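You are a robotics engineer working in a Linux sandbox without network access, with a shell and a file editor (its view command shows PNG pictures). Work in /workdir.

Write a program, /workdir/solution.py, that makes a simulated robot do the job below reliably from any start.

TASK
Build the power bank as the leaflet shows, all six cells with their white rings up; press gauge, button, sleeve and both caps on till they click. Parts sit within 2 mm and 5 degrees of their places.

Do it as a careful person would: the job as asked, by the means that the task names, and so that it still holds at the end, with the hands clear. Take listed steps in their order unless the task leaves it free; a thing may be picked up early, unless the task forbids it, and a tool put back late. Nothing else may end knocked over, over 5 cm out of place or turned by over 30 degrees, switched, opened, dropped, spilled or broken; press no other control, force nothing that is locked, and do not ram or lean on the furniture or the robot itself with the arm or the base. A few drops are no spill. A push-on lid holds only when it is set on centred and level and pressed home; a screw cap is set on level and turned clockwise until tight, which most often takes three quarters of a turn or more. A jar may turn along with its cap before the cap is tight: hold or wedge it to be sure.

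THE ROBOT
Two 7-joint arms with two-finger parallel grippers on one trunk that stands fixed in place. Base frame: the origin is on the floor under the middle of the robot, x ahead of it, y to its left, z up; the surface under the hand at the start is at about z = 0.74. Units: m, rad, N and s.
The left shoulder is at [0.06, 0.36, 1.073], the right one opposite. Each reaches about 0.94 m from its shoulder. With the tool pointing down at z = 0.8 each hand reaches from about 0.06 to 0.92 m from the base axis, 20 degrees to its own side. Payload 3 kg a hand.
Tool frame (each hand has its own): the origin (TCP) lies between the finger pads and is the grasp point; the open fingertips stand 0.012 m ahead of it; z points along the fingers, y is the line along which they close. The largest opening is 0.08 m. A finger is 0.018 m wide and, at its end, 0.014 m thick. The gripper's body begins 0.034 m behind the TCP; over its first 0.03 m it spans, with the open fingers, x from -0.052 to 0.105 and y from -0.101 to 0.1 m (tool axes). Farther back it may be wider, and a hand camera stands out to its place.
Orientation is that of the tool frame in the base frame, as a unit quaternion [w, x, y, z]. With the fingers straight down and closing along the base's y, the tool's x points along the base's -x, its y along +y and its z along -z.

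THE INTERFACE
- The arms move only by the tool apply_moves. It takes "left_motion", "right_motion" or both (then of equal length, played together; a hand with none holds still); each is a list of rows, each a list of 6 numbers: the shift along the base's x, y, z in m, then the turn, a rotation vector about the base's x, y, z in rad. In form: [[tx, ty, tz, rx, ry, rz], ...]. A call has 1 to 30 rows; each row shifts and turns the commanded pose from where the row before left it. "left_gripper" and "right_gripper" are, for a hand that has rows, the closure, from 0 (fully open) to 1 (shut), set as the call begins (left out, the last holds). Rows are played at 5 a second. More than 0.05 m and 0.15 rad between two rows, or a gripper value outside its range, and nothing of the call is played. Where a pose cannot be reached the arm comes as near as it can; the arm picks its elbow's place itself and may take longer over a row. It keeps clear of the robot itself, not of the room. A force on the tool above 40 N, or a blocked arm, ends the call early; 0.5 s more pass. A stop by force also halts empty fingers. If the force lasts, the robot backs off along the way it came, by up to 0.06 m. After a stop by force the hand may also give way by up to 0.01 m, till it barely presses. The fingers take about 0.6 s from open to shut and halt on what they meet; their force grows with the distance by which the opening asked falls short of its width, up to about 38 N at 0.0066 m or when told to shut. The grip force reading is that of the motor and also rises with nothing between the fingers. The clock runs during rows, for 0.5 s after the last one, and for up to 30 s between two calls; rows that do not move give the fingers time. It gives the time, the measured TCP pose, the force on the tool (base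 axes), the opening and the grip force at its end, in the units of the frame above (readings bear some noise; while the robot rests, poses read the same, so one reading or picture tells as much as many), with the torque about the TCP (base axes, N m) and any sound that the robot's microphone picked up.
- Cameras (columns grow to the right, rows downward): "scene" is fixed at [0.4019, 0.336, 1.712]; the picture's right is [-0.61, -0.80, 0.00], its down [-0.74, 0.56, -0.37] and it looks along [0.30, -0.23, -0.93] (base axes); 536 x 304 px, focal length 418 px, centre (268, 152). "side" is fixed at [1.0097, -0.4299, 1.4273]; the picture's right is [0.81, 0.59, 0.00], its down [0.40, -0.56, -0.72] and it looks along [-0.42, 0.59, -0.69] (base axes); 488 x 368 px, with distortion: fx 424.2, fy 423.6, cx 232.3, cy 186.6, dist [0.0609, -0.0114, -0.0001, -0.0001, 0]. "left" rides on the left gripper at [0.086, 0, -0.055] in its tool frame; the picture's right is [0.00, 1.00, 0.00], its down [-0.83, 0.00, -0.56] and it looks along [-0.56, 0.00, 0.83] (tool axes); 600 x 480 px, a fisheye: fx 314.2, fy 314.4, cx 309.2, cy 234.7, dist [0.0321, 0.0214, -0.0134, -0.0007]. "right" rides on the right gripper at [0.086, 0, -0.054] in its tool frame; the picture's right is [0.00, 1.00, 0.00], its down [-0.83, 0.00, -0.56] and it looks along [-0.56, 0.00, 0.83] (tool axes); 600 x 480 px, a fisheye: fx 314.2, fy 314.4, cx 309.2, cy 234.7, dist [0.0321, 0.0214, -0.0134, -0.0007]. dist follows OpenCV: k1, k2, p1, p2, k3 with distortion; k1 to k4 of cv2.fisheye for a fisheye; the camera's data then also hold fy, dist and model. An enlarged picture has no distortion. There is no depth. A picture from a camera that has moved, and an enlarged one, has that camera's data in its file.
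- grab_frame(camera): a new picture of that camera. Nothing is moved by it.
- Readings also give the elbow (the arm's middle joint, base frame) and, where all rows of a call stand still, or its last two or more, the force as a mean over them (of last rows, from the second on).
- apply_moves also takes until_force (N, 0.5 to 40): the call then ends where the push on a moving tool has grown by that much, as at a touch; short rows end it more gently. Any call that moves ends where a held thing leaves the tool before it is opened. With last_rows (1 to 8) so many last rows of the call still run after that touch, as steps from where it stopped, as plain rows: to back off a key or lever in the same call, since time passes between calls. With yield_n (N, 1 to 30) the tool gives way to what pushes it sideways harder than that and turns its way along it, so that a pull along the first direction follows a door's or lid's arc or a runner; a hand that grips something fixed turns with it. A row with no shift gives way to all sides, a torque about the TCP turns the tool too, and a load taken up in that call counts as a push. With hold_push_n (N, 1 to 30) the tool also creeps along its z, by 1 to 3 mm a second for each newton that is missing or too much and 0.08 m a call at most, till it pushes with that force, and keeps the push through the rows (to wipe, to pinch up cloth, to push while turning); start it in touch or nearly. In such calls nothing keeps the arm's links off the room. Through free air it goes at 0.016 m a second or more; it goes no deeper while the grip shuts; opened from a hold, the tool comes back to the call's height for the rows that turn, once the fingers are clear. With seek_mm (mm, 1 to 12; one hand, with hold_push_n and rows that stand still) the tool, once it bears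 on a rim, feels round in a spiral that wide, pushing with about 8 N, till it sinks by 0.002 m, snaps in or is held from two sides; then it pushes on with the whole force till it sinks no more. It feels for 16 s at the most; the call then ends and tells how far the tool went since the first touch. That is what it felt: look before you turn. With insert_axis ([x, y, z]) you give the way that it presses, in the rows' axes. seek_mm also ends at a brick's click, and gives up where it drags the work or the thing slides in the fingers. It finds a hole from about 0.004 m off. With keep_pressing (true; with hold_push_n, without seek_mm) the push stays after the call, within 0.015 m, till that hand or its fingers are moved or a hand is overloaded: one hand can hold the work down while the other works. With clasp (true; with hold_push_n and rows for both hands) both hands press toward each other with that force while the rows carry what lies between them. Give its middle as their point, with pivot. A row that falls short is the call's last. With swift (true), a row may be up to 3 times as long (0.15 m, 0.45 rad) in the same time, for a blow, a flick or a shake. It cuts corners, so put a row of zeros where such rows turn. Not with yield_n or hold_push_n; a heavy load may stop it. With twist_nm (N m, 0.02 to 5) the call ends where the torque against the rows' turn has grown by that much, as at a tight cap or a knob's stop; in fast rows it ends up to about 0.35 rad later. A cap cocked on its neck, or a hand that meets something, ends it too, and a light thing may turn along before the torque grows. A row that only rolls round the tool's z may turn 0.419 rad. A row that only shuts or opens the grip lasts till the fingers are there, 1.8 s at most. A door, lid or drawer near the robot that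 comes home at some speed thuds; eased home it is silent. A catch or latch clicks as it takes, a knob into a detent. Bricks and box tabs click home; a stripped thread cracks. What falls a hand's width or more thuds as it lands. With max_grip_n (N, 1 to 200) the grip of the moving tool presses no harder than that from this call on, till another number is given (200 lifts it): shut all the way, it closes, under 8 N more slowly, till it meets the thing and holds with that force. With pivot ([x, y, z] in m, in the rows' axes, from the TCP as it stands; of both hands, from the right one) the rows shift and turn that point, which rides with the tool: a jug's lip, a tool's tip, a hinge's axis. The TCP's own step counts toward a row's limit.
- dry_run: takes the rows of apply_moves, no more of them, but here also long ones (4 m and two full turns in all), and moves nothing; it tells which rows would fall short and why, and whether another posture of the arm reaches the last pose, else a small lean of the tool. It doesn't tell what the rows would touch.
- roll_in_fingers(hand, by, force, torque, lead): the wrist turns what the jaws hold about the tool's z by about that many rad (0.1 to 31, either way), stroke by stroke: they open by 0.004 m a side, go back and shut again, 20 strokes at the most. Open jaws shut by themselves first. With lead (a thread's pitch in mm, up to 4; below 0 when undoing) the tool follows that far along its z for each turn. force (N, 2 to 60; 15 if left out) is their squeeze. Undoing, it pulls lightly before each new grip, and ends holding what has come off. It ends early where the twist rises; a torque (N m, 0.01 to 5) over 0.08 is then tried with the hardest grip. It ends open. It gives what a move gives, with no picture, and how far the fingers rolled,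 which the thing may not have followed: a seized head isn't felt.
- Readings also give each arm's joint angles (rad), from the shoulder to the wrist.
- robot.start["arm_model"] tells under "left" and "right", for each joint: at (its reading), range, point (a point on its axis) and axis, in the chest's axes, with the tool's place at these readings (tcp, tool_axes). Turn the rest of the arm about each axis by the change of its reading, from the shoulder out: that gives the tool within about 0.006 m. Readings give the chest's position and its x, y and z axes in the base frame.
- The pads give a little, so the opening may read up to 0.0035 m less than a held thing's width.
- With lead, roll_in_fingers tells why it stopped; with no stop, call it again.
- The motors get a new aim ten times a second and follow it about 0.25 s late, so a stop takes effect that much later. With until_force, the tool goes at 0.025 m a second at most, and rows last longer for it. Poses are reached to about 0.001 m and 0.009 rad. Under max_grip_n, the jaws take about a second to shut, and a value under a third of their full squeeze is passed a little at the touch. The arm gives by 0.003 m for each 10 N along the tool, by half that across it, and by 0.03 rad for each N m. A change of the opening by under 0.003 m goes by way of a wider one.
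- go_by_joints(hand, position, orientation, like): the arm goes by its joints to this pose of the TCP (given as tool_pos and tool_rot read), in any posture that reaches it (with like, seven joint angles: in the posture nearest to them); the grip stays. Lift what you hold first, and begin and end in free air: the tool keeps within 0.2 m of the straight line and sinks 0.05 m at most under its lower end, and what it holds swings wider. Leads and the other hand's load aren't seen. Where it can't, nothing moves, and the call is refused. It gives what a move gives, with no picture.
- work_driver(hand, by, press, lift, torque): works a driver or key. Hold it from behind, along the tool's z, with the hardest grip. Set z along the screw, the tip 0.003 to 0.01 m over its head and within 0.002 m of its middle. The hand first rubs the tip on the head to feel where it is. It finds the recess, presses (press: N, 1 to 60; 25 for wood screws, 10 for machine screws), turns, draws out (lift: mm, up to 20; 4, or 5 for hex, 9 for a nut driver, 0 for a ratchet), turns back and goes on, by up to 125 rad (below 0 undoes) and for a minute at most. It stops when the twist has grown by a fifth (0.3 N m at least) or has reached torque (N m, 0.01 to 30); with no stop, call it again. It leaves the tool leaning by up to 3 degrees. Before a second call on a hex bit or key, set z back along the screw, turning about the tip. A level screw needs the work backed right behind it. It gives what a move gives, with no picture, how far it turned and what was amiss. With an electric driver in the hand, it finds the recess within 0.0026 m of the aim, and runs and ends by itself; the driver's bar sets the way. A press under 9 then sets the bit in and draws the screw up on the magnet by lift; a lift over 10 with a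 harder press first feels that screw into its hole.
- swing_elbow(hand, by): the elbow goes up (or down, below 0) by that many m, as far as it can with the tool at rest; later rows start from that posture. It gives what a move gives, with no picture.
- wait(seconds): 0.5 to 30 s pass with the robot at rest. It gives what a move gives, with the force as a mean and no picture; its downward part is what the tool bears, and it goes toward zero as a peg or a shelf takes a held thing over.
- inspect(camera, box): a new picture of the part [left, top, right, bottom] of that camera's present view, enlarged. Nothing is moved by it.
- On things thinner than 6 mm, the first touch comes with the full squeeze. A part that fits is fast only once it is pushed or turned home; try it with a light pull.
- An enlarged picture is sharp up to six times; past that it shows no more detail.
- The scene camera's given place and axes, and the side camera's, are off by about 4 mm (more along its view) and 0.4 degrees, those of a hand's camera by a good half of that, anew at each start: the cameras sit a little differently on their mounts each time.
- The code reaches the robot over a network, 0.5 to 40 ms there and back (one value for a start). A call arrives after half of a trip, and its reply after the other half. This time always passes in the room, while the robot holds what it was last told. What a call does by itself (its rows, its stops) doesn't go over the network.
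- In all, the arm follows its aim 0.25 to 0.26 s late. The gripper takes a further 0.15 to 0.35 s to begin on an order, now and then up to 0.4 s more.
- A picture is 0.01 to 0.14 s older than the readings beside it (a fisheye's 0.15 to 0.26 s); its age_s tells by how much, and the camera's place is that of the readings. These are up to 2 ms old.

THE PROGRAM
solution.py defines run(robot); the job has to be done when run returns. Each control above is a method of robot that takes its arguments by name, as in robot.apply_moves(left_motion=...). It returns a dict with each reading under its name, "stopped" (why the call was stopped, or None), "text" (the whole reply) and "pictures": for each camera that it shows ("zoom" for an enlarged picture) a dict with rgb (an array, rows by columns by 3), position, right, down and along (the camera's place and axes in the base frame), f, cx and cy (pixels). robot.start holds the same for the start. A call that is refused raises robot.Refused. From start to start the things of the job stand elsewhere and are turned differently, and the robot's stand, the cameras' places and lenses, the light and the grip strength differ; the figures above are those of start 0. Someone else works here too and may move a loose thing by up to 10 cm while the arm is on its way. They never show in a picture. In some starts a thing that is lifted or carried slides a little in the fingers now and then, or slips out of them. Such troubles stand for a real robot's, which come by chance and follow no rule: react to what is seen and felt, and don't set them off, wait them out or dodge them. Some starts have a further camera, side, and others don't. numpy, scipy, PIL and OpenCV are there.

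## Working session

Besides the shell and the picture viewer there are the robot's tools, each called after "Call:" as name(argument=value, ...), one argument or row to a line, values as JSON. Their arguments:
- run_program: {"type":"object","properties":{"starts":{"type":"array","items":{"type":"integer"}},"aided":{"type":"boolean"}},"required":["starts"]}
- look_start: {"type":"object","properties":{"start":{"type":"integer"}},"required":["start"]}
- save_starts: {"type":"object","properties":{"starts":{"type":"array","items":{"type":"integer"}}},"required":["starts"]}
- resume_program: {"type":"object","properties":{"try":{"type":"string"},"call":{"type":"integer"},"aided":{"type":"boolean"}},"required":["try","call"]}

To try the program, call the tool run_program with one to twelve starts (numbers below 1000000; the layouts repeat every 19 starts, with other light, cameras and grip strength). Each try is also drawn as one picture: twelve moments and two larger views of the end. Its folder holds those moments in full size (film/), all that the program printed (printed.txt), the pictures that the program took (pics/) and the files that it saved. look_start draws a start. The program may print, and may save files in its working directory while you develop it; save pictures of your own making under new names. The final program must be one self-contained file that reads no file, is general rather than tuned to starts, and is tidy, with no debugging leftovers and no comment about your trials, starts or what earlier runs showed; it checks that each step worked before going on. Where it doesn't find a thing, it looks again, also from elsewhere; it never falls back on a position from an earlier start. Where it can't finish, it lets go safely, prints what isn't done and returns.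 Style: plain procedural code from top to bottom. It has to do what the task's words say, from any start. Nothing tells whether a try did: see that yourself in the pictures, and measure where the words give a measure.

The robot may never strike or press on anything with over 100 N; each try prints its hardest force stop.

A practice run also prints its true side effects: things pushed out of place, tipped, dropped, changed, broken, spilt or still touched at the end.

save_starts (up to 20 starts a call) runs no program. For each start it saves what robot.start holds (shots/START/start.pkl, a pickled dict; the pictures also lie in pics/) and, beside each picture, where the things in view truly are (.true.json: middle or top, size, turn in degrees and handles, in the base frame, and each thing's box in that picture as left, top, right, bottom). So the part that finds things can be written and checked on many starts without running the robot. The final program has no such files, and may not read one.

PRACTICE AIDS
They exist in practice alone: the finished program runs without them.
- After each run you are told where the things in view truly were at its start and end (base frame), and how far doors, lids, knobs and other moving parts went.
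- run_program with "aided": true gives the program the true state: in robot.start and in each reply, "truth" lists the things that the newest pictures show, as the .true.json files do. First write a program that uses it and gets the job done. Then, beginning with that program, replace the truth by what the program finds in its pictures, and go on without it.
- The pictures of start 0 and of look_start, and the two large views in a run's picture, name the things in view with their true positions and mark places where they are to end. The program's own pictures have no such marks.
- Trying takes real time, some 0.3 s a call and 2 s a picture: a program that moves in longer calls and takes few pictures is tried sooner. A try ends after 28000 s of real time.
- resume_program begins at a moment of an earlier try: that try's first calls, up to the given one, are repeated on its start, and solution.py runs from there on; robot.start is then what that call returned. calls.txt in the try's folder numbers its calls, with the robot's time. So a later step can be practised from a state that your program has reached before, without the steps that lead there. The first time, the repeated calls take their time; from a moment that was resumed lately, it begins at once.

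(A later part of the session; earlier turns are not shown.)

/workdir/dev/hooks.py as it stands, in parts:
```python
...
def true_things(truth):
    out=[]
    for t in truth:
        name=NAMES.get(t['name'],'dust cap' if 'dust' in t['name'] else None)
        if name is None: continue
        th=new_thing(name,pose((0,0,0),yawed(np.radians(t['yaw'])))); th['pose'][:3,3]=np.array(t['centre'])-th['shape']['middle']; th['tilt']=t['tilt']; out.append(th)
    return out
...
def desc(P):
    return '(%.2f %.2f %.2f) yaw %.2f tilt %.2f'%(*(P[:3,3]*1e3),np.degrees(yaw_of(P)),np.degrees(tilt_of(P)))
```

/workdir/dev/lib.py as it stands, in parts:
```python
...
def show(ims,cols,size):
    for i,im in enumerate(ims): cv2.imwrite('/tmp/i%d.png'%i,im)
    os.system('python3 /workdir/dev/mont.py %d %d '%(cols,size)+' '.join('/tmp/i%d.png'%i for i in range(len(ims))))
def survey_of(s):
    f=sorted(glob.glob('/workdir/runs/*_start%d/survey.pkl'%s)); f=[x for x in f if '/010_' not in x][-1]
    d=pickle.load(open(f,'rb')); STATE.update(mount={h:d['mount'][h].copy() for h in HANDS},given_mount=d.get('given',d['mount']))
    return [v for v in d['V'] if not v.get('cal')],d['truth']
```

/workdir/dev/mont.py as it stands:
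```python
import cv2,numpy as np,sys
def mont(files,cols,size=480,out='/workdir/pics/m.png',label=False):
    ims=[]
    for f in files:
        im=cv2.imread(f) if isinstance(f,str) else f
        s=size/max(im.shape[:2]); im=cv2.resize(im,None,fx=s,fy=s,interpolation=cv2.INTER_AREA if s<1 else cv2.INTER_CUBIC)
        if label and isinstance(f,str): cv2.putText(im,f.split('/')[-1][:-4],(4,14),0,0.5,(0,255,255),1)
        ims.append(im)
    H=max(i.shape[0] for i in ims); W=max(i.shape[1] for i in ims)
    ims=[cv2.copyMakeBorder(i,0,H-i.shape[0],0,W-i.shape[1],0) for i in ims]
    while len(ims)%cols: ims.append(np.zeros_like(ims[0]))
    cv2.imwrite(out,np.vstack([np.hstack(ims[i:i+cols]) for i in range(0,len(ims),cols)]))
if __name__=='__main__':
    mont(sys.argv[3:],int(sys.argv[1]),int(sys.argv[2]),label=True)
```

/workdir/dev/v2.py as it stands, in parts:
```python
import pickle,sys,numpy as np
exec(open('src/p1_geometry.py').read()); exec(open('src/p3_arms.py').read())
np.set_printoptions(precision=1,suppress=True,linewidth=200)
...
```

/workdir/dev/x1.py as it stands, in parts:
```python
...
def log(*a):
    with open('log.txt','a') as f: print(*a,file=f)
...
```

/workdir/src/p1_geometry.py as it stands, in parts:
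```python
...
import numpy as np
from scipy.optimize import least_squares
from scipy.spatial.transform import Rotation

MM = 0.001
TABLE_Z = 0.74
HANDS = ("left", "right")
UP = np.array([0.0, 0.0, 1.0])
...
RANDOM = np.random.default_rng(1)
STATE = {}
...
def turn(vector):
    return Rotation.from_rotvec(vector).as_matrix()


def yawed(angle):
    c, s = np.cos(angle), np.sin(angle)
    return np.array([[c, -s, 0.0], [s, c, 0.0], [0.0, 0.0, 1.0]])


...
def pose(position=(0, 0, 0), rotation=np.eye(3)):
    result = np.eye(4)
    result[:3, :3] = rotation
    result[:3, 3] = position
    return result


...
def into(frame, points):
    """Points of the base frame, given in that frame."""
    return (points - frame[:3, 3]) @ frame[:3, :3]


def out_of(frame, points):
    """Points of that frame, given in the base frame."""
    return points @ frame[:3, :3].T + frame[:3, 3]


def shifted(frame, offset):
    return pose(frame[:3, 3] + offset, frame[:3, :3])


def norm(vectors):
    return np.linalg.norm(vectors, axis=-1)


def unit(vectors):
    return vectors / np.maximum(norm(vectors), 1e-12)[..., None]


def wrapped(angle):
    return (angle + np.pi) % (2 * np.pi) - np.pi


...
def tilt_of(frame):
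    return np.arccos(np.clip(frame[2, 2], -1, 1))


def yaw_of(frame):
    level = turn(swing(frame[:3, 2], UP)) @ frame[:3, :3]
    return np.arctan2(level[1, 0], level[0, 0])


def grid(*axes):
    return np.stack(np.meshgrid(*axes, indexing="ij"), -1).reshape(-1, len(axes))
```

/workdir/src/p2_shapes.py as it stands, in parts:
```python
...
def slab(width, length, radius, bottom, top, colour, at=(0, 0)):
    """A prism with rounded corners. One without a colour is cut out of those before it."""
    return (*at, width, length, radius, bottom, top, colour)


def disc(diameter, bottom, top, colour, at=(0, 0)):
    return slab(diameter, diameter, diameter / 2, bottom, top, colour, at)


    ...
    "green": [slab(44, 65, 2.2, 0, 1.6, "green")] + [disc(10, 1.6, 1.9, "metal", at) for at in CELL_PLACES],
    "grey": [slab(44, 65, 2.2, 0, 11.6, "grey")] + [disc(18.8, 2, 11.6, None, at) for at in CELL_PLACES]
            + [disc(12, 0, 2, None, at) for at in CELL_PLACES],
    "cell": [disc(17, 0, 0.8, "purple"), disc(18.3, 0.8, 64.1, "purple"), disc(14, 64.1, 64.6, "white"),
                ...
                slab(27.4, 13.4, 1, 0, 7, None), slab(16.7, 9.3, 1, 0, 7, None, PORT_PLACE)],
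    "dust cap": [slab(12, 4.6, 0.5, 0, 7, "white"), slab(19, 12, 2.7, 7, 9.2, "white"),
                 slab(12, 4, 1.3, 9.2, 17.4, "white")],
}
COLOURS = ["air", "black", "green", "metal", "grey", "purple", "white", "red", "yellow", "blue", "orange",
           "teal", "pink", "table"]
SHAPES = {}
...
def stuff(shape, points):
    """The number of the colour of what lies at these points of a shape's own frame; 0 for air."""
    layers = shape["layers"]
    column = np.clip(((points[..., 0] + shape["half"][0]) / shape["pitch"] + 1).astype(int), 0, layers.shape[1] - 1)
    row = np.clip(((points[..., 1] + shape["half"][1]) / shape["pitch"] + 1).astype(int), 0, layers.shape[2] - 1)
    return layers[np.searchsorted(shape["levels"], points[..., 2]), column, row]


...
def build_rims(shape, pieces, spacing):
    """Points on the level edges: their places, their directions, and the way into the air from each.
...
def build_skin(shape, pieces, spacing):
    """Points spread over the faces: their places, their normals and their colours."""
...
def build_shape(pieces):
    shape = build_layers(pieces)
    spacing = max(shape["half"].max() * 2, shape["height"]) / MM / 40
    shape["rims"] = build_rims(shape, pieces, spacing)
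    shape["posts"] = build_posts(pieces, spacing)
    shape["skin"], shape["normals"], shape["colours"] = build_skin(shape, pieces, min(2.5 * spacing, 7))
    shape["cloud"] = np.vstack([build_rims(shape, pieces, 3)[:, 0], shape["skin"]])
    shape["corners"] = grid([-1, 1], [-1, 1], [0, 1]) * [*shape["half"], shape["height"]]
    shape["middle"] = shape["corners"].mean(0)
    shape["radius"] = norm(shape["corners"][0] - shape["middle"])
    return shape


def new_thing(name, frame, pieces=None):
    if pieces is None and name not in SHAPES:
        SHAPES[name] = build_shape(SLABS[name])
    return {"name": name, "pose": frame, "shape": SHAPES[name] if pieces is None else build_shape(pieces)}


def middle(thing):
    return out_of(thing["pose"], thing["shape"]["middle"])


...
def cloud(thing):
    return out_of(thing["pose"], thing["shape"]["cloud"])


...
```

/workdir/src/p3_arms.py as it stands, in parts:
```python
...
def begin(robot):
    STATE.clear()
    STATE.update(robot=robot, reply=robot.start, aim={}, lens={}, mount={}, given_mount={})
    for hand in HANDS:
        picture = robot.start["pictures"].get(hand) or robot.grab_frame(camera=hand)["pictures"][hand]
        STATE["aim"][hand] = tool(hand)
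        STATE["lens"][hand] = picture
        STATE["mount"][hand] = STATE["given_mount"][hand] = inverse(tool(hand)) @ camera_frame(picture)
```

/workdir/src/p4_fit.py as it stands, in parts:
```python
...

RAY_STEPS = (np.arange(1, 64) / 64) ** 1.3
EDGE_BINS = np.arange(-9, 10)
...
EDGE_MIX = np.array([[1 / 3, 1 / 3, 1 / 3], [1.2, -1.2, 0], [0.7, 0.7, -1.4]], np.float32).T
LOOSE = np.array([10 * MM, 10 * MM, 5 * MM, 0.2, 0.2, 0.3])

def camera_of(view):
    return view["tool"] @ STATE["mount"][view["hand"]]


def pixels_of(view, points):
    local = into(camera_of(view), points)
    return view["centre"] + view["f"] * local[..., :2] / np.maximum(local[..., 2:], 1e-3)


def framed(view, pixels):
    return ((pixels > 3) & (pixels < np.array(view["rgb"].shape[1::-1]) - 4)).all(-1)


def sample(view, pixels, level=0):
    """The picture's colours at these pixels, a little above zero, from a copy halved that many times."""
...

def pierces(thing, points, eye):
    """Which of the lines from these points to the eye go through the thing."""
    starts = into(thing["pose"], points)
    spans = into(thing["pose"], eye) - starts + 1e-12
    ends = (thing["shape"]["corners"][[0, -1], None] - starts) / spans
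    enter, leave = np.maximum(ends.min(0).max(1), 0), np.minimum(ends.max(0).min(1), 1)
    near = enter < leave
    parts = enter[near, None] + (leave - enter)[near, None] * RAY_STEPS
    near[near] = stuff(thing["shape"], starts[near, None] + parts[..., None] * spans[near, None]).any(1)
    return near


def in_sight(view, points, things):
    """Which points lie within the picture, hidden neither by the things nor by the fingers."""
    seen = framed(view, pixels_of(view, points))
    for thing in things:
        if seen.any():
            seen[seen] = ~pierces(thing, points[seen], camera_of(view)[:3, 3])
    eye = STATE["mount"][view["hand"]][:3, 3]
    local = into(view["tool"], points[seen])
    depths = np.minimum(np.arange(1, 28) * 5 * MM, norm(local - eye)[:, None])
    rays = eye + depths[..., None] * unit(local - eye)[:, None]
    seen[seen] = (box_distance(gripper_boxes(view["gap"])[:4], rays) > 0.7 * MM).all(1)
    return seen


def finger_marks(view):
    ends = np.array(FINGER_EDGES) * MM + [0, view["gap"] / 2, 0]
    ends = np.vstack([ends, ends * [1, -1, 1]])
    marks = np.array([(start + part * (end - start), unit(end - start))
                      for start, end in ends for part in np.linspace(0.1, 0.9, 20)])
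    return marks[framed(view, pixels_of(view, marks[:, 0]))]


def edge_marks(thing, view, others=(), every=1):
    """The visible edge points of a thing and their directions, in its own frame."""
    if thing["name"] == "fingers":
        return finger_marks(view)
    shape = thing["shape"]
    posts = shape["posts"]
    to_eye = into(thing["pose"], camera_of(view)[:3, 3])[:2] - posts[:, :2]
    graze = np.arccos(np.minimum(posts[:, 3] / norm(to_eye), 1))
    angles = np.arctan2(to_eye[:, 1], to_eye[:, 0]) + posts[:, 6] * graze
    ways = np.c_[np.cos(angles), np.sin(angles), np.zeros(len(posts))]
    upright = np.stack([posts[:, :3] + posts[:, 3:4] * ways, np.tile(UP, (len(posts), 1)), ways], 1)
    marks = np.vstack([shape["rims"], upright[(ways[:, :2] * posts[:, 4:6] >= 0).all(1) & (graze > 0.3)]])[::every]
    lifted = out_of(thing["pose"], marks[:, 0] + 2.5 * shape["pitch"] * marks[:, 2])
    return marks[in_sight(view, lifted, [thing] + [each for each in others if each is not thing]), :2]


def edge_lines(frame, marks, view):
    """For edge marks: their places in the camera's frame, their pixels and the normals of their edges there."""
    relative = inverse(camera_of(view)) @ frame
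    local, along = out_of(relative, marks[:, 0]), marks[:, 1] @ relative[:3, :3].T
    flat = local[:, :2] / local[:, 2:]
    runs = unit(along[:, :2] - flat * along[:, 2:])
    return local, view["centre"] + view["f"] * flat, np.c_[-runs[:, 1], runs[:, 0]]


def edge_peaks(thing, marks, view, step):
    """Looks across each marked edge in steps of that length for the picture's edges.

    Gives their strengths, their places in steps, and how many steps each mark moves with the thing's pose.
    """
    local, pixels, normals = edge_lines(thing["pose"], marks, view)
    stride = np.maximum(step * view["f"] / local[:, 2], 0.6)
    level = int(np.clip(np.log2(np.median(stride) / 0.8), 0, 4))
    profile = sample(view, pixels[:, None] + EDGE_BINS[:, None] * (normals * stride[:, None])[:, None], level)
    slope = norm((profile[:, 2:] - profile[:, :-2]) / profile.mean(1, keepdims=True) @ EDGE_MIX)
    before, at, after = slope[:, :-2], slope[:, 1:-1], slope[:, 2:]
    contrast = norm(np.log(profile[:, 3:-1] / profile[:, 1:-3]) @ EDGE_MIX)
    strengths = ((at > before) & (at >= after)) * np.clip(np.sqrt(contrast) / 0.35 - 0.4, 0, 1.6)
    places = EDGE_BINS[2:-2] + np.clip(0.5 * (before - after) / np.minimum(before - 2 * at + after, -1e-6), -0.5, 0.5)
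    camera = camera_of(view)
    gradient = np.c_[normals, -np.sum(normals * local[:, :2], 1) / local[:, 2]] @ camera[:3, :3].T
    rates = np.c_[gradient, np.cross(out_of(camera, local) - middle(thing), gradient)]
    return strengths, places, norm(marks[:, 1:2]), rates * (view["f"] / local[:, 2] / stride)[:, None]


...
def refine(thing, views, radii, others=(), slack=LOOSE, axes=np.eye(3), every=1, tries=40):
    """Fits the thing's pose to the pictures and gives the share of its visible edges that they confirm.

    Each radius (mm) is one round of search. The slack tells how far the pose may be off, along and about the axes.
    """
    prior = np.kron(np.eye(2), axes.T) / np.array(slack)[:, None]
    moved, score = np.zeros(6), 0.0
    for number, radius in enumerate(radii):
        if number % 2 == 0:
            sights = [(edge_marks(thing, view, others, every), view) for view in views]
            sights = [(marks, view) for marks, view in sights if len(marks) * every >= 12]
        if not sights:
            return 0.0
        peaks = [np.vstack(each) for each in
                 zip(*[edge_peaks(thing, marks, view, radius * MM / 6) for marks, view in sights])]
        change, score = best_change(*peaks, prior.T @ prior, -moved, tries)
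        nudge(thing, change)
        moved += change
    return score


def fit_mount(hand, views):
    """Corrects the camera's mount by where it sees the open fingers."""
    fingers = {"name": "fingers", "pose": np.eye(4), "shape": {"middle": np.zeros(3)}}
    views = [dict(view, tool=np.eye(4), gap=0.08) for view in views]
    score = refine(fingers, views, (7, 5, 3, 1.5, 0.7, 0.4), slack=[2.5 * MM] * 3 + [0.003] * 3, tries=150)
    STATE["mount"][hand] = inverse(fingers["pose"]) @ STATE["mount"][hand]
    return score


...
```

View /workdir/pics/m.png

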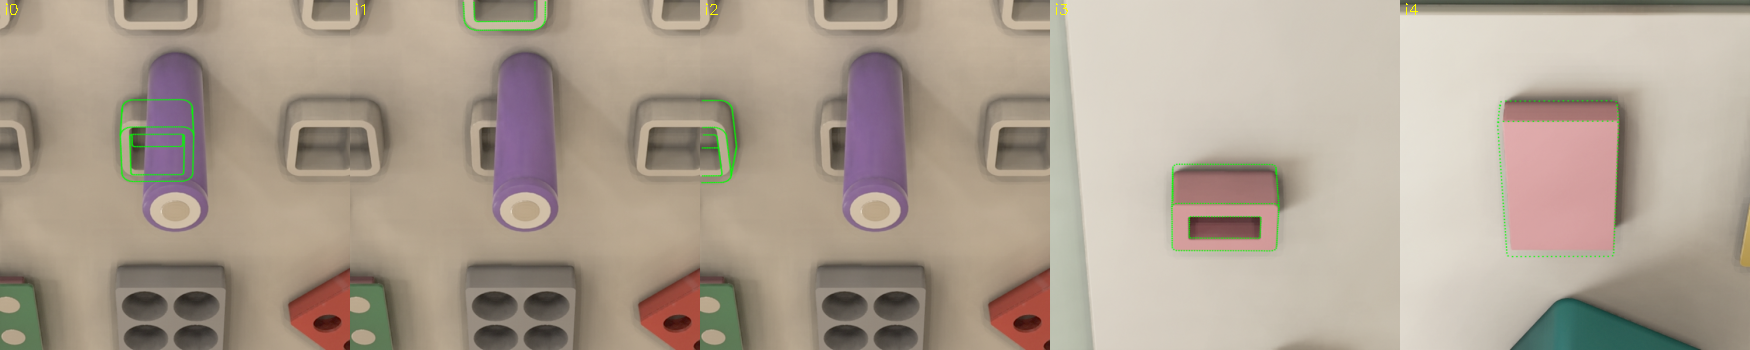

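```bash
cd /workdir; python3 - <<'EOF'
s=open('src/p1_geometry.py').read()
s=s.replace("from scipy.optimize import least_squares\n","")
open('src/p1_geometry.py','w').write(s.rstrip()+"\n\n\n")
s=open('src/p2_shapes.py').read()
s=s.replace('''slab(12, 4.6, 0.5, 0, 7, "white"), slab(19, 12, 2.7, 7, 9.2, "white"),
                 slab(12, 4, 1.3, 9.2, 17.4, "white")],
''','''slab(12, 4.8, 0.5, 0, 6.5, "white"), slab(19, 12, 2.7, 6.5, 9, "white"),
                 slab(12, 4, 1.3, 9, 17.2, "white")],
    "tray": [slab(256, 230, 6, 0, 5, "white")],
    "pocket": [slab(25, 25, 4, 0, 13, "white"), slab(19.2, 19.2, 1, 0, 13, None)],
    "pad": [slab(31.5, 52, 1, 0, 9, "pink")],
    "holder": [slab(19, 11.6, 1, 0, 10, "pink"), slab(13, 5.7, 0, 0, 10, None)],
    "leaflet": [slab(424, 320, 0, 0, 4, "white")],
''')
s=s.replace("disc(18.8, 2, 11.6, None, at)","disc(18.9, 1.6, 11.6, None, at)").replace("disc(12, 0, 2, None, at)","disc(12, 0, 1.6, None, at)")
s=s.replace('''COLOURS = ["air", "black", "green", "metal", "grey", "purple", "white", "red", "yellow", "blue", "orange",
           "teal", "pink", "table"]''','''COLOURS = ["air", "black", "grey", "white", "metal", "table", "green", "purple", "red", "yellow", "blue", "orange",
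           "teal", "pink"]''')
s=s.replace('''    shape["cloud"] = np.vstack([build_rims(shape, pieces, 3)[:, 0], shape["skin"]])''','''    shape["cloud"] = np.vstack([build_rims(shape, pieces, 2.5)[:, 0], build_skin(shape, pieces, max(3.5, spacing))[0]])''')
s=s.replace("min(2.5 * spacing, 7))","2 * spacing)").replace("spacing = max(shape[\"half\"].max() * 2, shape[\"height\"]) / MM / 40","spacing = max(shape[\"half\"].max() * 2, shape[\"height\"]) / MM / 40")
open('src/p2_shapes.py','w').write(s.strip()+"\n\n\n")

s=open('src/p3_arms.py').read()
s=s.replace('''STATE.update(robot=robot, reply=robot.start, aim={}, lens={}, mount={}, given_mount={})''','''STATE.update(robot=robot, reply=robot.start, aim={}, lens={}, mount={}, given_mount={}, white={})''')
open('src/p3_arms.py','w').write(s.strip()+"\n\n\n")

s=open('src/p4_fit.py').read()
s=s.replace('''def camera_of(view):''','''HUES = {"table": (166, 40, 0.06), "green": (178, 16, 0.24), "purple": (-70, 24, 0.11), "red": (33, 14, 0.38),
        "yellow": (82, 12, 0.36), "blue": (-112, 17, 0.27), "orange": (62, 13, 0.33), "teal": (-150, 18, 0.22),
        "pink": (10, 15, 0.14)}
CHROMA = np.array([[1, -1, 0] / np.sqrt(2), [1, 1, -2] / np.sqrt(6)], np.float32).T


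def colour_table():
    """How much each colour looks like each of COLOURS, by its two chroma values and its brightness."""
    a, b, light = grid(np.arange(-96, 97) / 64, np.arange(-96, 97) / 64, np.arange(-12, 4) / 4).T
    hue, depth = np.arctan2(b, a), np.hypot(a, b)
    plain = 1 / (1 + (depth / 0.14) ** 4)
    looks = {"air": np.ones(len(a)), "black": plain * np.clip(-light / 0.9, 0.3, 1), "metal": 0.5 + plain / 2,
             "grey": plain * np.clip(-light / 0.3, 0.4, 1), "white": np.clip(1.7 + light, 0, 1) / (1 + (depth / 0.08) ** 4)}
    for name, (centre, width, least) in HUES.items():
        looks[name] = np.exp(-(wrapped(hue - np.radians(centre)) / np.radians(width)) ** 4) * depth ** 4 / (depth ** 4 + least ** 4)
    looks["table"] = looks["table"] * (1 - looks["green"]) * np.clip(2.2 + light, 0, 1)
    return (255 * np.array([looks[name] for name in COLOURS])).astype(np.uint8)


LOOKS = colour_table()


def colour_codes(view, colours):
    """The columns of LOOKS for colours of this view."""
    if "light" not in view:
        view["light"] = np.log(np.quantile(view["rgb"][::8, ::8, 1], 0.9) + 10)
    logs = np.log(colours) - STATE["white"].get(view["hand"], 0)
    chroma = np.clip(logs @ CHROMA * 64 + 96.5, 0, 192).astype(int)
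    return (chroma[..., 0] * 193 + chroma[..., 1]) * 16 + np.clip((logs.mean(-1) - view["light"]) * 4 + 12.5, 0, 15).astype(int)


def camera_of(view):''')
old=s[s.index("def pierces("):s.index("def in_sight(")]
s=s.replace(old,'''def first_met(thing, eye, points, reach=1.0):
    """The colour that each line from the eye meets first in the thing, going that many times as far as its point."""
    start = into(thing["pose"], eye)
    spans = into(thing["pose"], points) - start + 1e-12
    ends = (thing["shape"]["corners"][[0, -1], None] - start) / spans
    enter, leave = np.maximum(ends.min(0).max(1), 0), np.minimum(ends.max(0).min(1), reach)
    near, met = enter < leave, np.zeros(len(points), int)
    parts = enter[near, None] + (leave - enter)[near, None] * RAY_STEPS
    found = stuff(thing["shape"], start + parts[..., None] * spans[near, None])
    met[near] = found[np.arange(len(found)), np.argmax(found > 0, 1)]
    return met


''')
s=s.replace('''seen[seen] = ~pierces(thing, points[seen], camera_of(view)[:3, 3])''','''seen[seen] = first_met(thing, camera_of(view)[:3, 3], points[seen]) == 0''')
s=s.replace("RAY_STEPS = (np.arange(1, 64) / 64) ** 1.3","RAY_STEPS = 0.5 - 0.5 * np.cos(np.pi * (np.arange(72) + 0.7) / 72.4)")
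s=s.replace('''def edge_peaks(thing, marks, view, step):''','''def edge_sides(thing, marks, view):
    """The colours that should show on the two sides of each marked edge; 0 where the thing itself doesn't show."""
    if thing["name"] == "fingers":
        return np.zeros((2, len(marks)), int)
    local, _, normals = edge_lines(thing["pose"], marks, view)
    step = np.c_[normals, np.zeros(len(marks))] * np.maximum(0.4 * MM, 1.5 * local[:, 2:] / view["f"])
    camera = camera_of(view)
    return np.array([first_met(thing, camera[:3, 3], out_of(camera, local + side * step), 3) for side in (-1, 1)])


def side_match(codes, sides):
    """How well the colours on both sides of each place of a profile fit those that should show there."""
    match = 1.0
    for way, own, beyond in ((-1, *sides), (1, *sides[::-1])):
        foreign = (own == 0) & (beyond >= COLOURS.index("green"))
        looks = np.where(foreign[:, None], 255 - LOOKS[beyond[:, None], codes], LOOKS[own[:, None], codes]) / 255
        near, far = [looks[:, np.clip(np.arange(2, len(EDGE_BINS) - 2) + way * bins, 0, len(EDGE_BINS) - 1)] for bins in (2, 4)]
        match = match * (0.3 + 0.7 * np.maximum(near, 0.8 * far))
    return match


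def edge_peaks(thing, marks, sides, view, step):''')
s=s.replace('''    places = EDGE_BINS[2:-2] + np.clip''','''    strengths *= side_match(colour_codes(view, profile), sides)
    places = EDGE_BINS[2:-2] + np.clip''')
s=s.replace('''sights = [(marks, view) for marks, view in sights if len(marks) * every >= 12]''','''sights = [(marks, edge_sides(thing, marks, view), view) for marks, view in sights if len(marks) * every >= 12]''')
s=s.replace('''edge_peaks(thing, marks, view, radius * MM / 6) for marks, view in sights]''','''edge_peaks(thing, *sight, radius * MM / 6) for sight in sights]''')
s=s.replace('''def fit_mount(''','''def colour_match(thing, views, others=()):
    """The share of the thing's visible faces that show their own colour in the pictures."""
    shape, looks = thing["shape"], [[0]]
    points = out_of(thing["pose"], shape["skin"] + 2.5 * shape["pitch"] * shape["normals"])
    for view in views:
        facing = np.sum(shape["normals"] @ thing["pose"][:3, :3].T * unit(camera_of(view)[:3, 3] - points), 1) > 0.3
        facing[facing] = in_sight(view, points[facing], [thing] + [each for each in others if each is not thing])
        if facing.any():
            looks.append(LOOKS[shape["colours"][facing], colour_codes(view, sample(view, pixels_of(view, points[facing])))])
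    return np.concatenate(looks).mean() / 255


def fit_mount(''')
open('src/p4_fit.py','w').write(s.strip()+"\n\n\n")
EOF
cat > src/p5_find.py <<'EOF'
# ---------------------------------------------------------------- finding the things on the table

FIELD_LOW, FIELD_SIZE, FIELD_PITCH = np.array([0.48, -0.32]), (264, 512), 2 * MM
LEVELS = TABLE_Z + MM * np.arange(1, 90, 4)
EDGE_WAYS = np.arange(6) * np.pi / 6
FLOORS = [0, 5, 13]

# For each kind of thing: how many there are, how often it looks the same in a turn about its z,
# the heights (mm) over the table at which it is sought, and the turns (degrees about x, about y) in which it may rest.
KINDS = {
    "sleeve": (1, 2, [0, 5], [(0, 0), (90, 0), (0, 90)]),
    "cell": (6, 0, [0, 5], [(0, 0), (22, 0), (45, 0), (68, 0), (90, 0), (135, 0), (180, 0)]),
    "red": (1, 2, FLOORS, [(0, 0)]),
    "blue": (1, 1, FLOORS, [(0, 0)]),
    "yellow": (1, 2, FLOORS, [(0, 0)]),
    "green": (1, 2, FLOORS, [(0, 0)]),
    "button": (1, 0, [0, 5], [(0, 0), (90, 0)]),
    "pad": (1, 2, [5], [(0, 0)]),
    "holder": (1, 2, [5], [(0, 0)]),
    "grey": (1, 2, [0, 5], [(0, 0)]),
    "foot": (1, 2, [0, 5], [(0, 0)]),
    "top cap": (1, 1, [0, 5], [(0, 0)]),
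    "gauge": (1, 2, [0, 5], [(0, 0), (90, 0), (0, 90)]),
    "pocket": (6, 4, [5], [(0, 0)]),
    "tray": (2, 2, [0], [(0, 0)]),
    "leaflet": (1, 1, [0], [(59, 0)]),
    "dust cap": (1, 2, [0, 5], [(0, 0), (62, 0), (115, 0), (0, 65), (0, 115)]),
}
SQUARELY = {"tray": 0, "leaflet": -np.pi / 2}


def white_balance(views):
    """The colour cast of a camera, from the bright and least green of what it sees on the table."""
    spots = grid(np.arange(0.58, 0.86, 0.005), np.arange(-0.25, 0.6, 0.005), [TABLE_Z])
    logs = np.log(np.vstack([sample(view, pixels_of(view, spots))[framed(view, pixels_of(view, spots))] for view in views]))
    logs = logs[logs.mean(1) > np.median(logs.mean(1)) - 0.3]
    pale = logs @ [1, -2, 1]
    logs = logs[pale > np.quantile(pale, 0.8)]
    return np.median(logs - logs.mean(1, keepdims=True), 0)


def flatten(view):
    """The view's colours and edges as seen from above, on the plane of the table, and the corner of that map."""
    camera = camera_of(view)
    rays = np.c_[(grid([0, 1], [0, 1]) * view["rgb"].shape[1::-1] - view["centre"]) / view["f"], np.ones(4)] @ camera[:3, :3].T
    ends = camera[:2, 3] + rays[:, :2] * (camera[2, 3] - TABLE_Z) / np.maximum(-rays[:, 2:], 0.2)
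    low = np.maximum(ends.min(0), FIELD_LOW - 0.05)
    size = (np.minimum(ends.max(0), FIELD_LOW + np.array(FIELD_SIZE) * FIELD_PITCH + 0.1) - low) // FIELD_PITCH
    xs, ys = [start + (np.arange(3 * count) - 1) * FIELD_PITCH / 3 for start, count in zip(low, size)]
    pixels = pixels_of(view, grid(xs, ys, [TABLE_Z])).reshape(len(xs), len(ys), 2)
    colours = sample(view, pixels)
    mixed = np.log(colours) @ EDGE_MIX
    dx, dy = cv2.Sobel(mixed, -1, 0, 1) / 4, cv2.Sobel(mixed, -1, 1, 0) / 4
    cosine, sine = np.sum(dy * dy - dx * dx, -1), -2 * np.sum(dx * dy, -1)
    power = np.hypot(cosine, sine) + 1e-9
    edges = [255 * np.clip(power ** 0.25 / 0.5 - 0.4, 0, 1) * np.maximum(cosine * np.cos(2 * way) + sine * np.sin(2 * way), 0) / power
             for way in EDGE_WAYS]
    shown = framed(view, pixels)
    maps = [255 * shown, *LOOKS[1:, colour_codes(view, colours)], *[cv2.dilate(edge, np.ones((3, 3))) for edge in edges]]
    return np.dstack([cv2.resize((each * shown).astype(np.uint8), None, fx=1 / 3, fy=1 / 3, interpolation=cv2.INTER_AREA)
                      for each in maps]), low


def build_field(views):
    """For each level over the table, each colour and each way of an edge: a map of how much all views show it."""
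    flats = [(*flatten(view), camera_of(view)[:3, 3]) for view in views]
    field = np.zeros((len(LEVELS), len(COLOURS) + len(EDGE_WAYS), *FIELD_SIZE), np.uint8)
    for maps, level in zip(field, LEVELS):
        total = np.zeros((*FIELD_SIZE, len(maps)), np.uint16)
        for flat, low, eye in flats:
            scale = (eye[2] - level) / (eye[2] - TABLE_Z)
            corner = (eye[:2] + (low - eye[:2]) * scale - FIELD_LOW) / FIELD_PITCH
            first = np.clip(corner, 0, FIELD_SIZE).astype(int)
            last = np.clip(corner + np.array(flat.shape[:2]) * scale, first, FIELD_SIZE).astype(int)
            if (last > first).all():
                warp = np.c_[scale * np.eye(2), (corner - first)[::-1]]
                total[first[0]:last[0], first[1]:last[1]] += cv2.warpAffine(flat, warp, tuple((last - first)[::-1].tolist()))
        maps[:] = np.moveaxis(total * (255 / np.maximum(total[..., :1], 400).astype(np.float32)), 2, 0)
    return field


def some(points, count):
    return points[RANDOM.permutation(len(points))[:count]]


def pattern(thing):
    """What a resting thing shows from above: edge points with their ways, faces with their colours, and a ring round it."""
    shape, frame, eye = thing["shape"], thing["pose"], np.array([0.001, 0.001, 50.0])
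    marks = edge_marks_from(thing, eye)
    marks = marks[first_met(thing, eye, out_of(frame, marks[:, 0] + 2.5 * shape["pitch"] * marks[:, 2])) == 0]
    ways = marks[:, 1] @ frame[:3, :3].T
    edges = np.c_[out_of(frame, marks[:, 0]), np.arctan2(ways[:, 1], ways[:, 0])][norm(ways[:, :2]) > 0.8]
    faces = np.c_[out_of(frame, shape["skin"]), shape["colours"]][shape["normals"] @ frame[2, :3] > -0.3]
    covers = first_met(thing, eye, faces[:, :3] + MM * UP)
    faces = faces[((covers == 0) | (covers == faces[:, 3]) | (norm(shape["half"]) < shape["height"] / 4)) & (faces[:, 3] != COLOURS.index("metal"))]
    ring = faces[:, :3] + (4 * MM + shape["radius"] / 10) * unit(RANDOM.normal(size=(len(faces), 3)) * [1, 1, 0])
    ring = ring[first_met(thing, eye, ring, 1.1) == 0]
    return [some(points[points[:, 2] < LEVELS[-1] - 5 * MM], count) for points, count in ((edges, 60), (faces, 40), (ring, 25))]


def pattern_scores(field, name, edges, faces, ring):
    """The score of a pattern at each place of the field."""
    own = int(np.median(faces[:, 3]))
    tinted = own >= COLOURS.index("green")
    ways = len(COLOURS) + np.round(edges[:, 3] / EDGE_WAYS[1]).astype(int) % len(EDGE_WAYS)
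    across = len(COLOURS) + (ways - len(COLOURS) + len(EDGE_WAYS) // 2) % len(EDGE_WAYS)
    terms = [(edges, ways, 1.0), (edges[::2], across[::2], -0.5), (faces, faces[:, 3].astype(int), 1.0 if tinted else 0.4),
             (ring, np.full(len(ring), own), -0.5 if tinted or name in SQUARELY else -0.15 * (own != COLOURS.index("white")))]
    scores = np.zeros(FIELD_SIZE, np.float32)
    for points, channels, weight in terms:
        total = np.zeros(FIELD_SIZE, np.uint16)
        levels = np.abs(points[:, 2:3] - LEVELS).argmin(1)
        for (x, y), level, channel in zip(np.round(points[:, :2] / FIELD_PITCH).astype(int), levels, channels):
            total[max(-x, 0):FIELD_SIZE[0] - max(x, 0), max(-y, 0):FIELD_SIZE[1] - max(y, 0)] += \
                field[level, channel, max(x, 0):FIELD_SIZE[0] + min(x, 0), max(y, 0):FIELD_SIZE[1] + min(y, 0)]
        scores += total * np.float32(weight / 255 / max(len(points), 1))
    return scores


def resting(name, rotation, floor):
    """A thing with this rotation on a floor of that height, its middle over the origin."""
    thing = new_thing(name, pose(rotation=rotation))
    thing["pose"][:3, 3] = np.r_[-middle(thing)[:2], floor - cloud(thing)[:, 2].min()]
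    return thing


def guesses(field, name, free):
    """Poses in which the field shows a thing of this kind, the likeliest first."""
    count, symmetry, floors, rests = KINDS[name]
    found = []
    for rest in rests:
        thing = resting(name, turn(np.radians([*rest, 0])), TABLE_Z)
        patterns = pattern(thing)
        span = 2 * np.pi / (max(symmetry, 1) if rest[0] % 180 == rest[1] == 0 else 1)
        steps = 1 if symmetry == 0 and rest[0] % 180 == 0 else int(span * norm(cloud(thing)[:, :2]).max() / (3.5 * MM)) + 1
        yaws = SQUARELY[name] + np.radians(np.arange(-6, 7)) if name in SQUARELY else np.arange(steps) * span / steps
        for sector in np.array_split(yaws, 1 if name in SQUARELY else min(len(yaws), round(span / 1.6))):
            frames = [pose([0, 0, floor * MM], yawed(yaw)) for yaw in sector for floor in floors]
            best, which = np.zeros(FIELD_SIZE, np.float32), np.zeros(FIELD_SIZE, int)
            for number, frame in enumerate(frames):
                edges, faces, ring = [np.c_[out_of(frame, points[:, :3]), points[:, 3:]] for points in patterns]
                edges[:, 3] += yaw_of(frame)
                scores = pattern_scores(field, name, edges, faces, ring)
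                which[scores > best] = number
                np.maximum(best, scores, out=best)
            best *= free
            for _ in range(count + 2):
                cell = np.unravel_index(best.argmax(), FIELD_SIZE)
                found.append((best[cell], shifted(frames[which[cell]] @ thing["pose"], [*(FIELD_LOW + np.array(cell) * FIELD_PITCH), 0])))
                cv2.circle(best, (int(cell[1]), int(cell[0])), int(thing["shape"]["half"].min() / FIELD_PITCH) + 2, 0, -1)
    found.sort(key=lambda each: -each[0])
    return [(score, frame) for score, frame in found if score > 0.6 * found[min(count, len(found)) - 1][0]]


def overlap(thing, things):
    """The largest share of the thing that lies within one of the others, or of one of them within it."""
    shares = [0.0]
    for each in things:
        if norm(middle(each) - middle(thing)) < each["shape"]["radius"] + thing["shape"]["radius"]:
            for inner, outer in ((thing, each), (each, thing)):
                points = np.abs(into(outer["pose"], cloud(inner)) - outer["shape"]["middle"])
                shares.append(np.mean((points < outer["shape"]["corners"][-1] - outer["shape"]["middle"]).all(1)))
    return max(shares)


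def views_of(thing, views):
    return [view for view in views if framed(view, pixels_of(view, thing["shape"]["skin"][::7] @ thing["pose"][:3, :3].T
                                                             + thing["pose"][:3, 3])).mean() > 0.05]


def find_things(views, known):
    """All the things that the views show, beside those that are known."""
    field, things = build_field(views), list(known)
    for name, (count, *_) in KINDS.items():
        count -= sum(thing["name"] == name for thing in known)
        if count <= 0:
            continue
        free = np.ones(FIELD_SIZE, np.uint8)
        for thing in things:
            if thing["name"] not in SQUARELY and name not in SQUARELY and name == "dust cap":
                outline = (cloud(thing)[:, 1::-1] - FIELD_LOW[::-1]) / FIELD_PITCH
                cv2.fillConvexPoly(free, cv2.convexHull(outline.round().astype(np.int32)), 0)
        solid = [thing for thing in things if thing["name"] not in SQUARELY]
        tried = []
        for first, frame in guesses(field, name, free)[:4 + 4 * count + (16 if name == "dust cap" else 0)]:
            thing = new_thing(name, frame)
            seen = views_of(thing, views)
            slack = [4 * MM, 4 * MM, 0.2 * MM, 0.001, 0.001, 0.02] if name in SQUARELY else LOOSE
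            edges = refine(thing, seen, (5, 4, 2.5, 1.5), solid, slack, every=2, tries=60)
            thing["detail"] = (first, edges, colour_match(thing, seen, solid))
            thing["score"] = edges * (0.3 + 0.7 * thing["detail"][2])
            tried.append(thing)
        tried.sort(key=lambda thing: -thing["score"])
        STATE.setdefault("tried", {})[name] = tried
        for thing in tried:
            if count > 0 and overlap(thing, [each for each in things if (each["name"] in SQUARELY) == (name in SQUARELY)]) < 0.3:
                things.append(thing)
                count -= 1
    return things


EOF
python3 - <<'EOF'
s=open('/workdir/src/p4_fit.py').read()
old=s[s.index("def edge_marks("):s.index("def edge_lines(")]
new='''def edge_marks_from(thing, eye):
    """The thing's edge points as seen from there, with their directions and the ways into the air, in its own frame."""
    posts = thing["shape"]["posts"]
    to_eye = into(thing["pose"], eye)[:2] - posts[:, :2]
    graze = np.arccos(np.minimum(posts[:, 3] / norm(to_eye), 1))
    angles = np.arctan2(to_eye[:, 1], to_eye[:, 0]) + posts[:, 6] * graze
    ways = np.c_[np.cos(angles), np.sin(angles), np.zeros(len(posts))]
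    upright = np.stack([posts[:, :3] + posts[:, 3:4] * ways, np.tile(UP, (len(posts), 1)), ways], 1)
    return np.vstack([thing["shape"]["rims"], upright[(ways[:, :2] * posts[:, 4:6] >= 0).all(1) & (graze > 0.3)]])


def edge_marks(thing, view, others=(), every=1):
    """The visible edge points of a thing and their directions, in its own frame."""
    if thing["name"] == "fingers":
        return finger_marks(view)
    marks = edge_marks_from(thing, camera_of(view)[:3, 3])[::every]
    lifted = out_of(thing["pose"], marks[:, 0] + 2.5 * thing["shape"]["pitch"] * marks[:, 2])
    return marks[in_sight(view, lifted, [thing] + [each for each in others if each is not thing]), :2]


'''
open('/workdir/src/p4_fit.py','w').write(s.replace(old,new))
EOF
sed -i 's/given_mount=d.get(.given.,d\[.mount.\]))/given_mount=d.get("given",d["mount"]),white={})/; s/STATE.update(mount=d\[.mount.\],given_mount=d\[.given.\])/STATE.update(mount=d["mount"],given_mount=d["given"],white={h:np.array([.1,.02,-.12]) for h in HANDS})/' dev/lib.py
cat > dev/f1.py <<'EOF'
exec(open('/workdir/dev/lib.py').read())
def ortho(V,things):
    P=grid(np.arange(.98,.51,-.001),np.arange(.66,-.26,-.001),[.748]); acc=np.zeros((len(P),3)); n=np.zeros(len(P))
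    for v in V:
        px=pixels_of(v,P); ok=framed(v,px); c=sample(v,px.reshape(-1,920,2)).reshape(-1,3); acc[ok]+=c[ok]; n[ok]+=1
    im=(255*np.clip((acc/np.maximum(n,1)[:,None]-10)/255,0,1)**.8).astype(np.uint8).reshape(-1,920,3)[:470,:,::-1].copy()
    for t in things:
        for p in out_of(t['pose'],t['shape']['rims'][::2,0]): cv2.circle(im,(int((.66-p[1])*1000),int((.98-p[0])*1000)),0,(255,0,255) if t['name']!='dust cap' else (0,0,255),-1)
    return im
for s in map(int,sys.argv[1:]):
    V,T=survey_of(s); W=true_things(T); t0=time.process_time()
    for h in HANDS: STATE['white'][h]=white_balance([v for v in V if v['hand']==h])
    F=find_things(V,[]); out=[]
    for t in F:
        c=[w for w in W if w['name']==t['name']]; txt='%s %.2f'%(t['name'],t['score'])
        if c:
            w=min(c,key=lambda w:norm(middle(w)-middle(t))); e=norm(middle(w)-middle(t))*1e3; dt=np.degrees(tilt_of(t['pose']))-w['tilt']; sym=KINDS[t['name']][1]
            dy=np.degrees(wrapped((yaw_of(t['pose'])-yaw_of(w['pose']))*sym))/max(sym,1)
            if e>4 or abs(dt)>4 or abs(dy)>4: txt+=' BAD(%.0f t%.0f y%.0f)'%(e,dt,dy)
            elif t['score']>.3: continue
        elif t['name']=='dust cap': txt+=' '+desc(t['pose'])+' next '+' '.join('%.2f'%u['score'] for u in STATE['tried']['dust cap'] if norm(middle(u)-middle(t))>.01)[:14]
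        elif t['score']>.3: continue
        out.append(txt)
    print(s,'%.0fs'%(time.process_time()-t0),len(F),'; '.join(out),flush=True)
    cv2.imwrite('/tmp/o%d.png'%s,ortho(V,F)); pickle.dump([(t['name'],t['pose'],t['score'],t['detail']) for t in F],open('/tmp/found%d.pkl'%s,'wb'))
EOF
python3 dev/f1.py 8 & python3 dev/f1.py 16; wait
```

```text
8 87s 28 gauge 0.61 BAD(309 t89 y64); pocket 0.26; pocket 0.24; pocket 0.23; pocket 0.23; pocket 0.20; pocket 0.19; tray 0.21; dust cap 0.59 (710.54 141.90 738.93) yaw 116.76 tilt 1.13 next 0.28 0.27 0.24
16 89s 27 cell 0.34 BAD(5 t2 y0); pad 0.25; foot 0.42 BAD(2 t4 y-1); gauge 0.61 BAD(279 t90 y90); pocket 0.28; pocket 0.27; pocket 0.23; pocket 0.17; tray 0.13; leaflet 0.19; dust cap 0.62 (806.55 100.13 742.72) yaw 171.89 tilt 1.07 next 0.31 0.31 0.30
```

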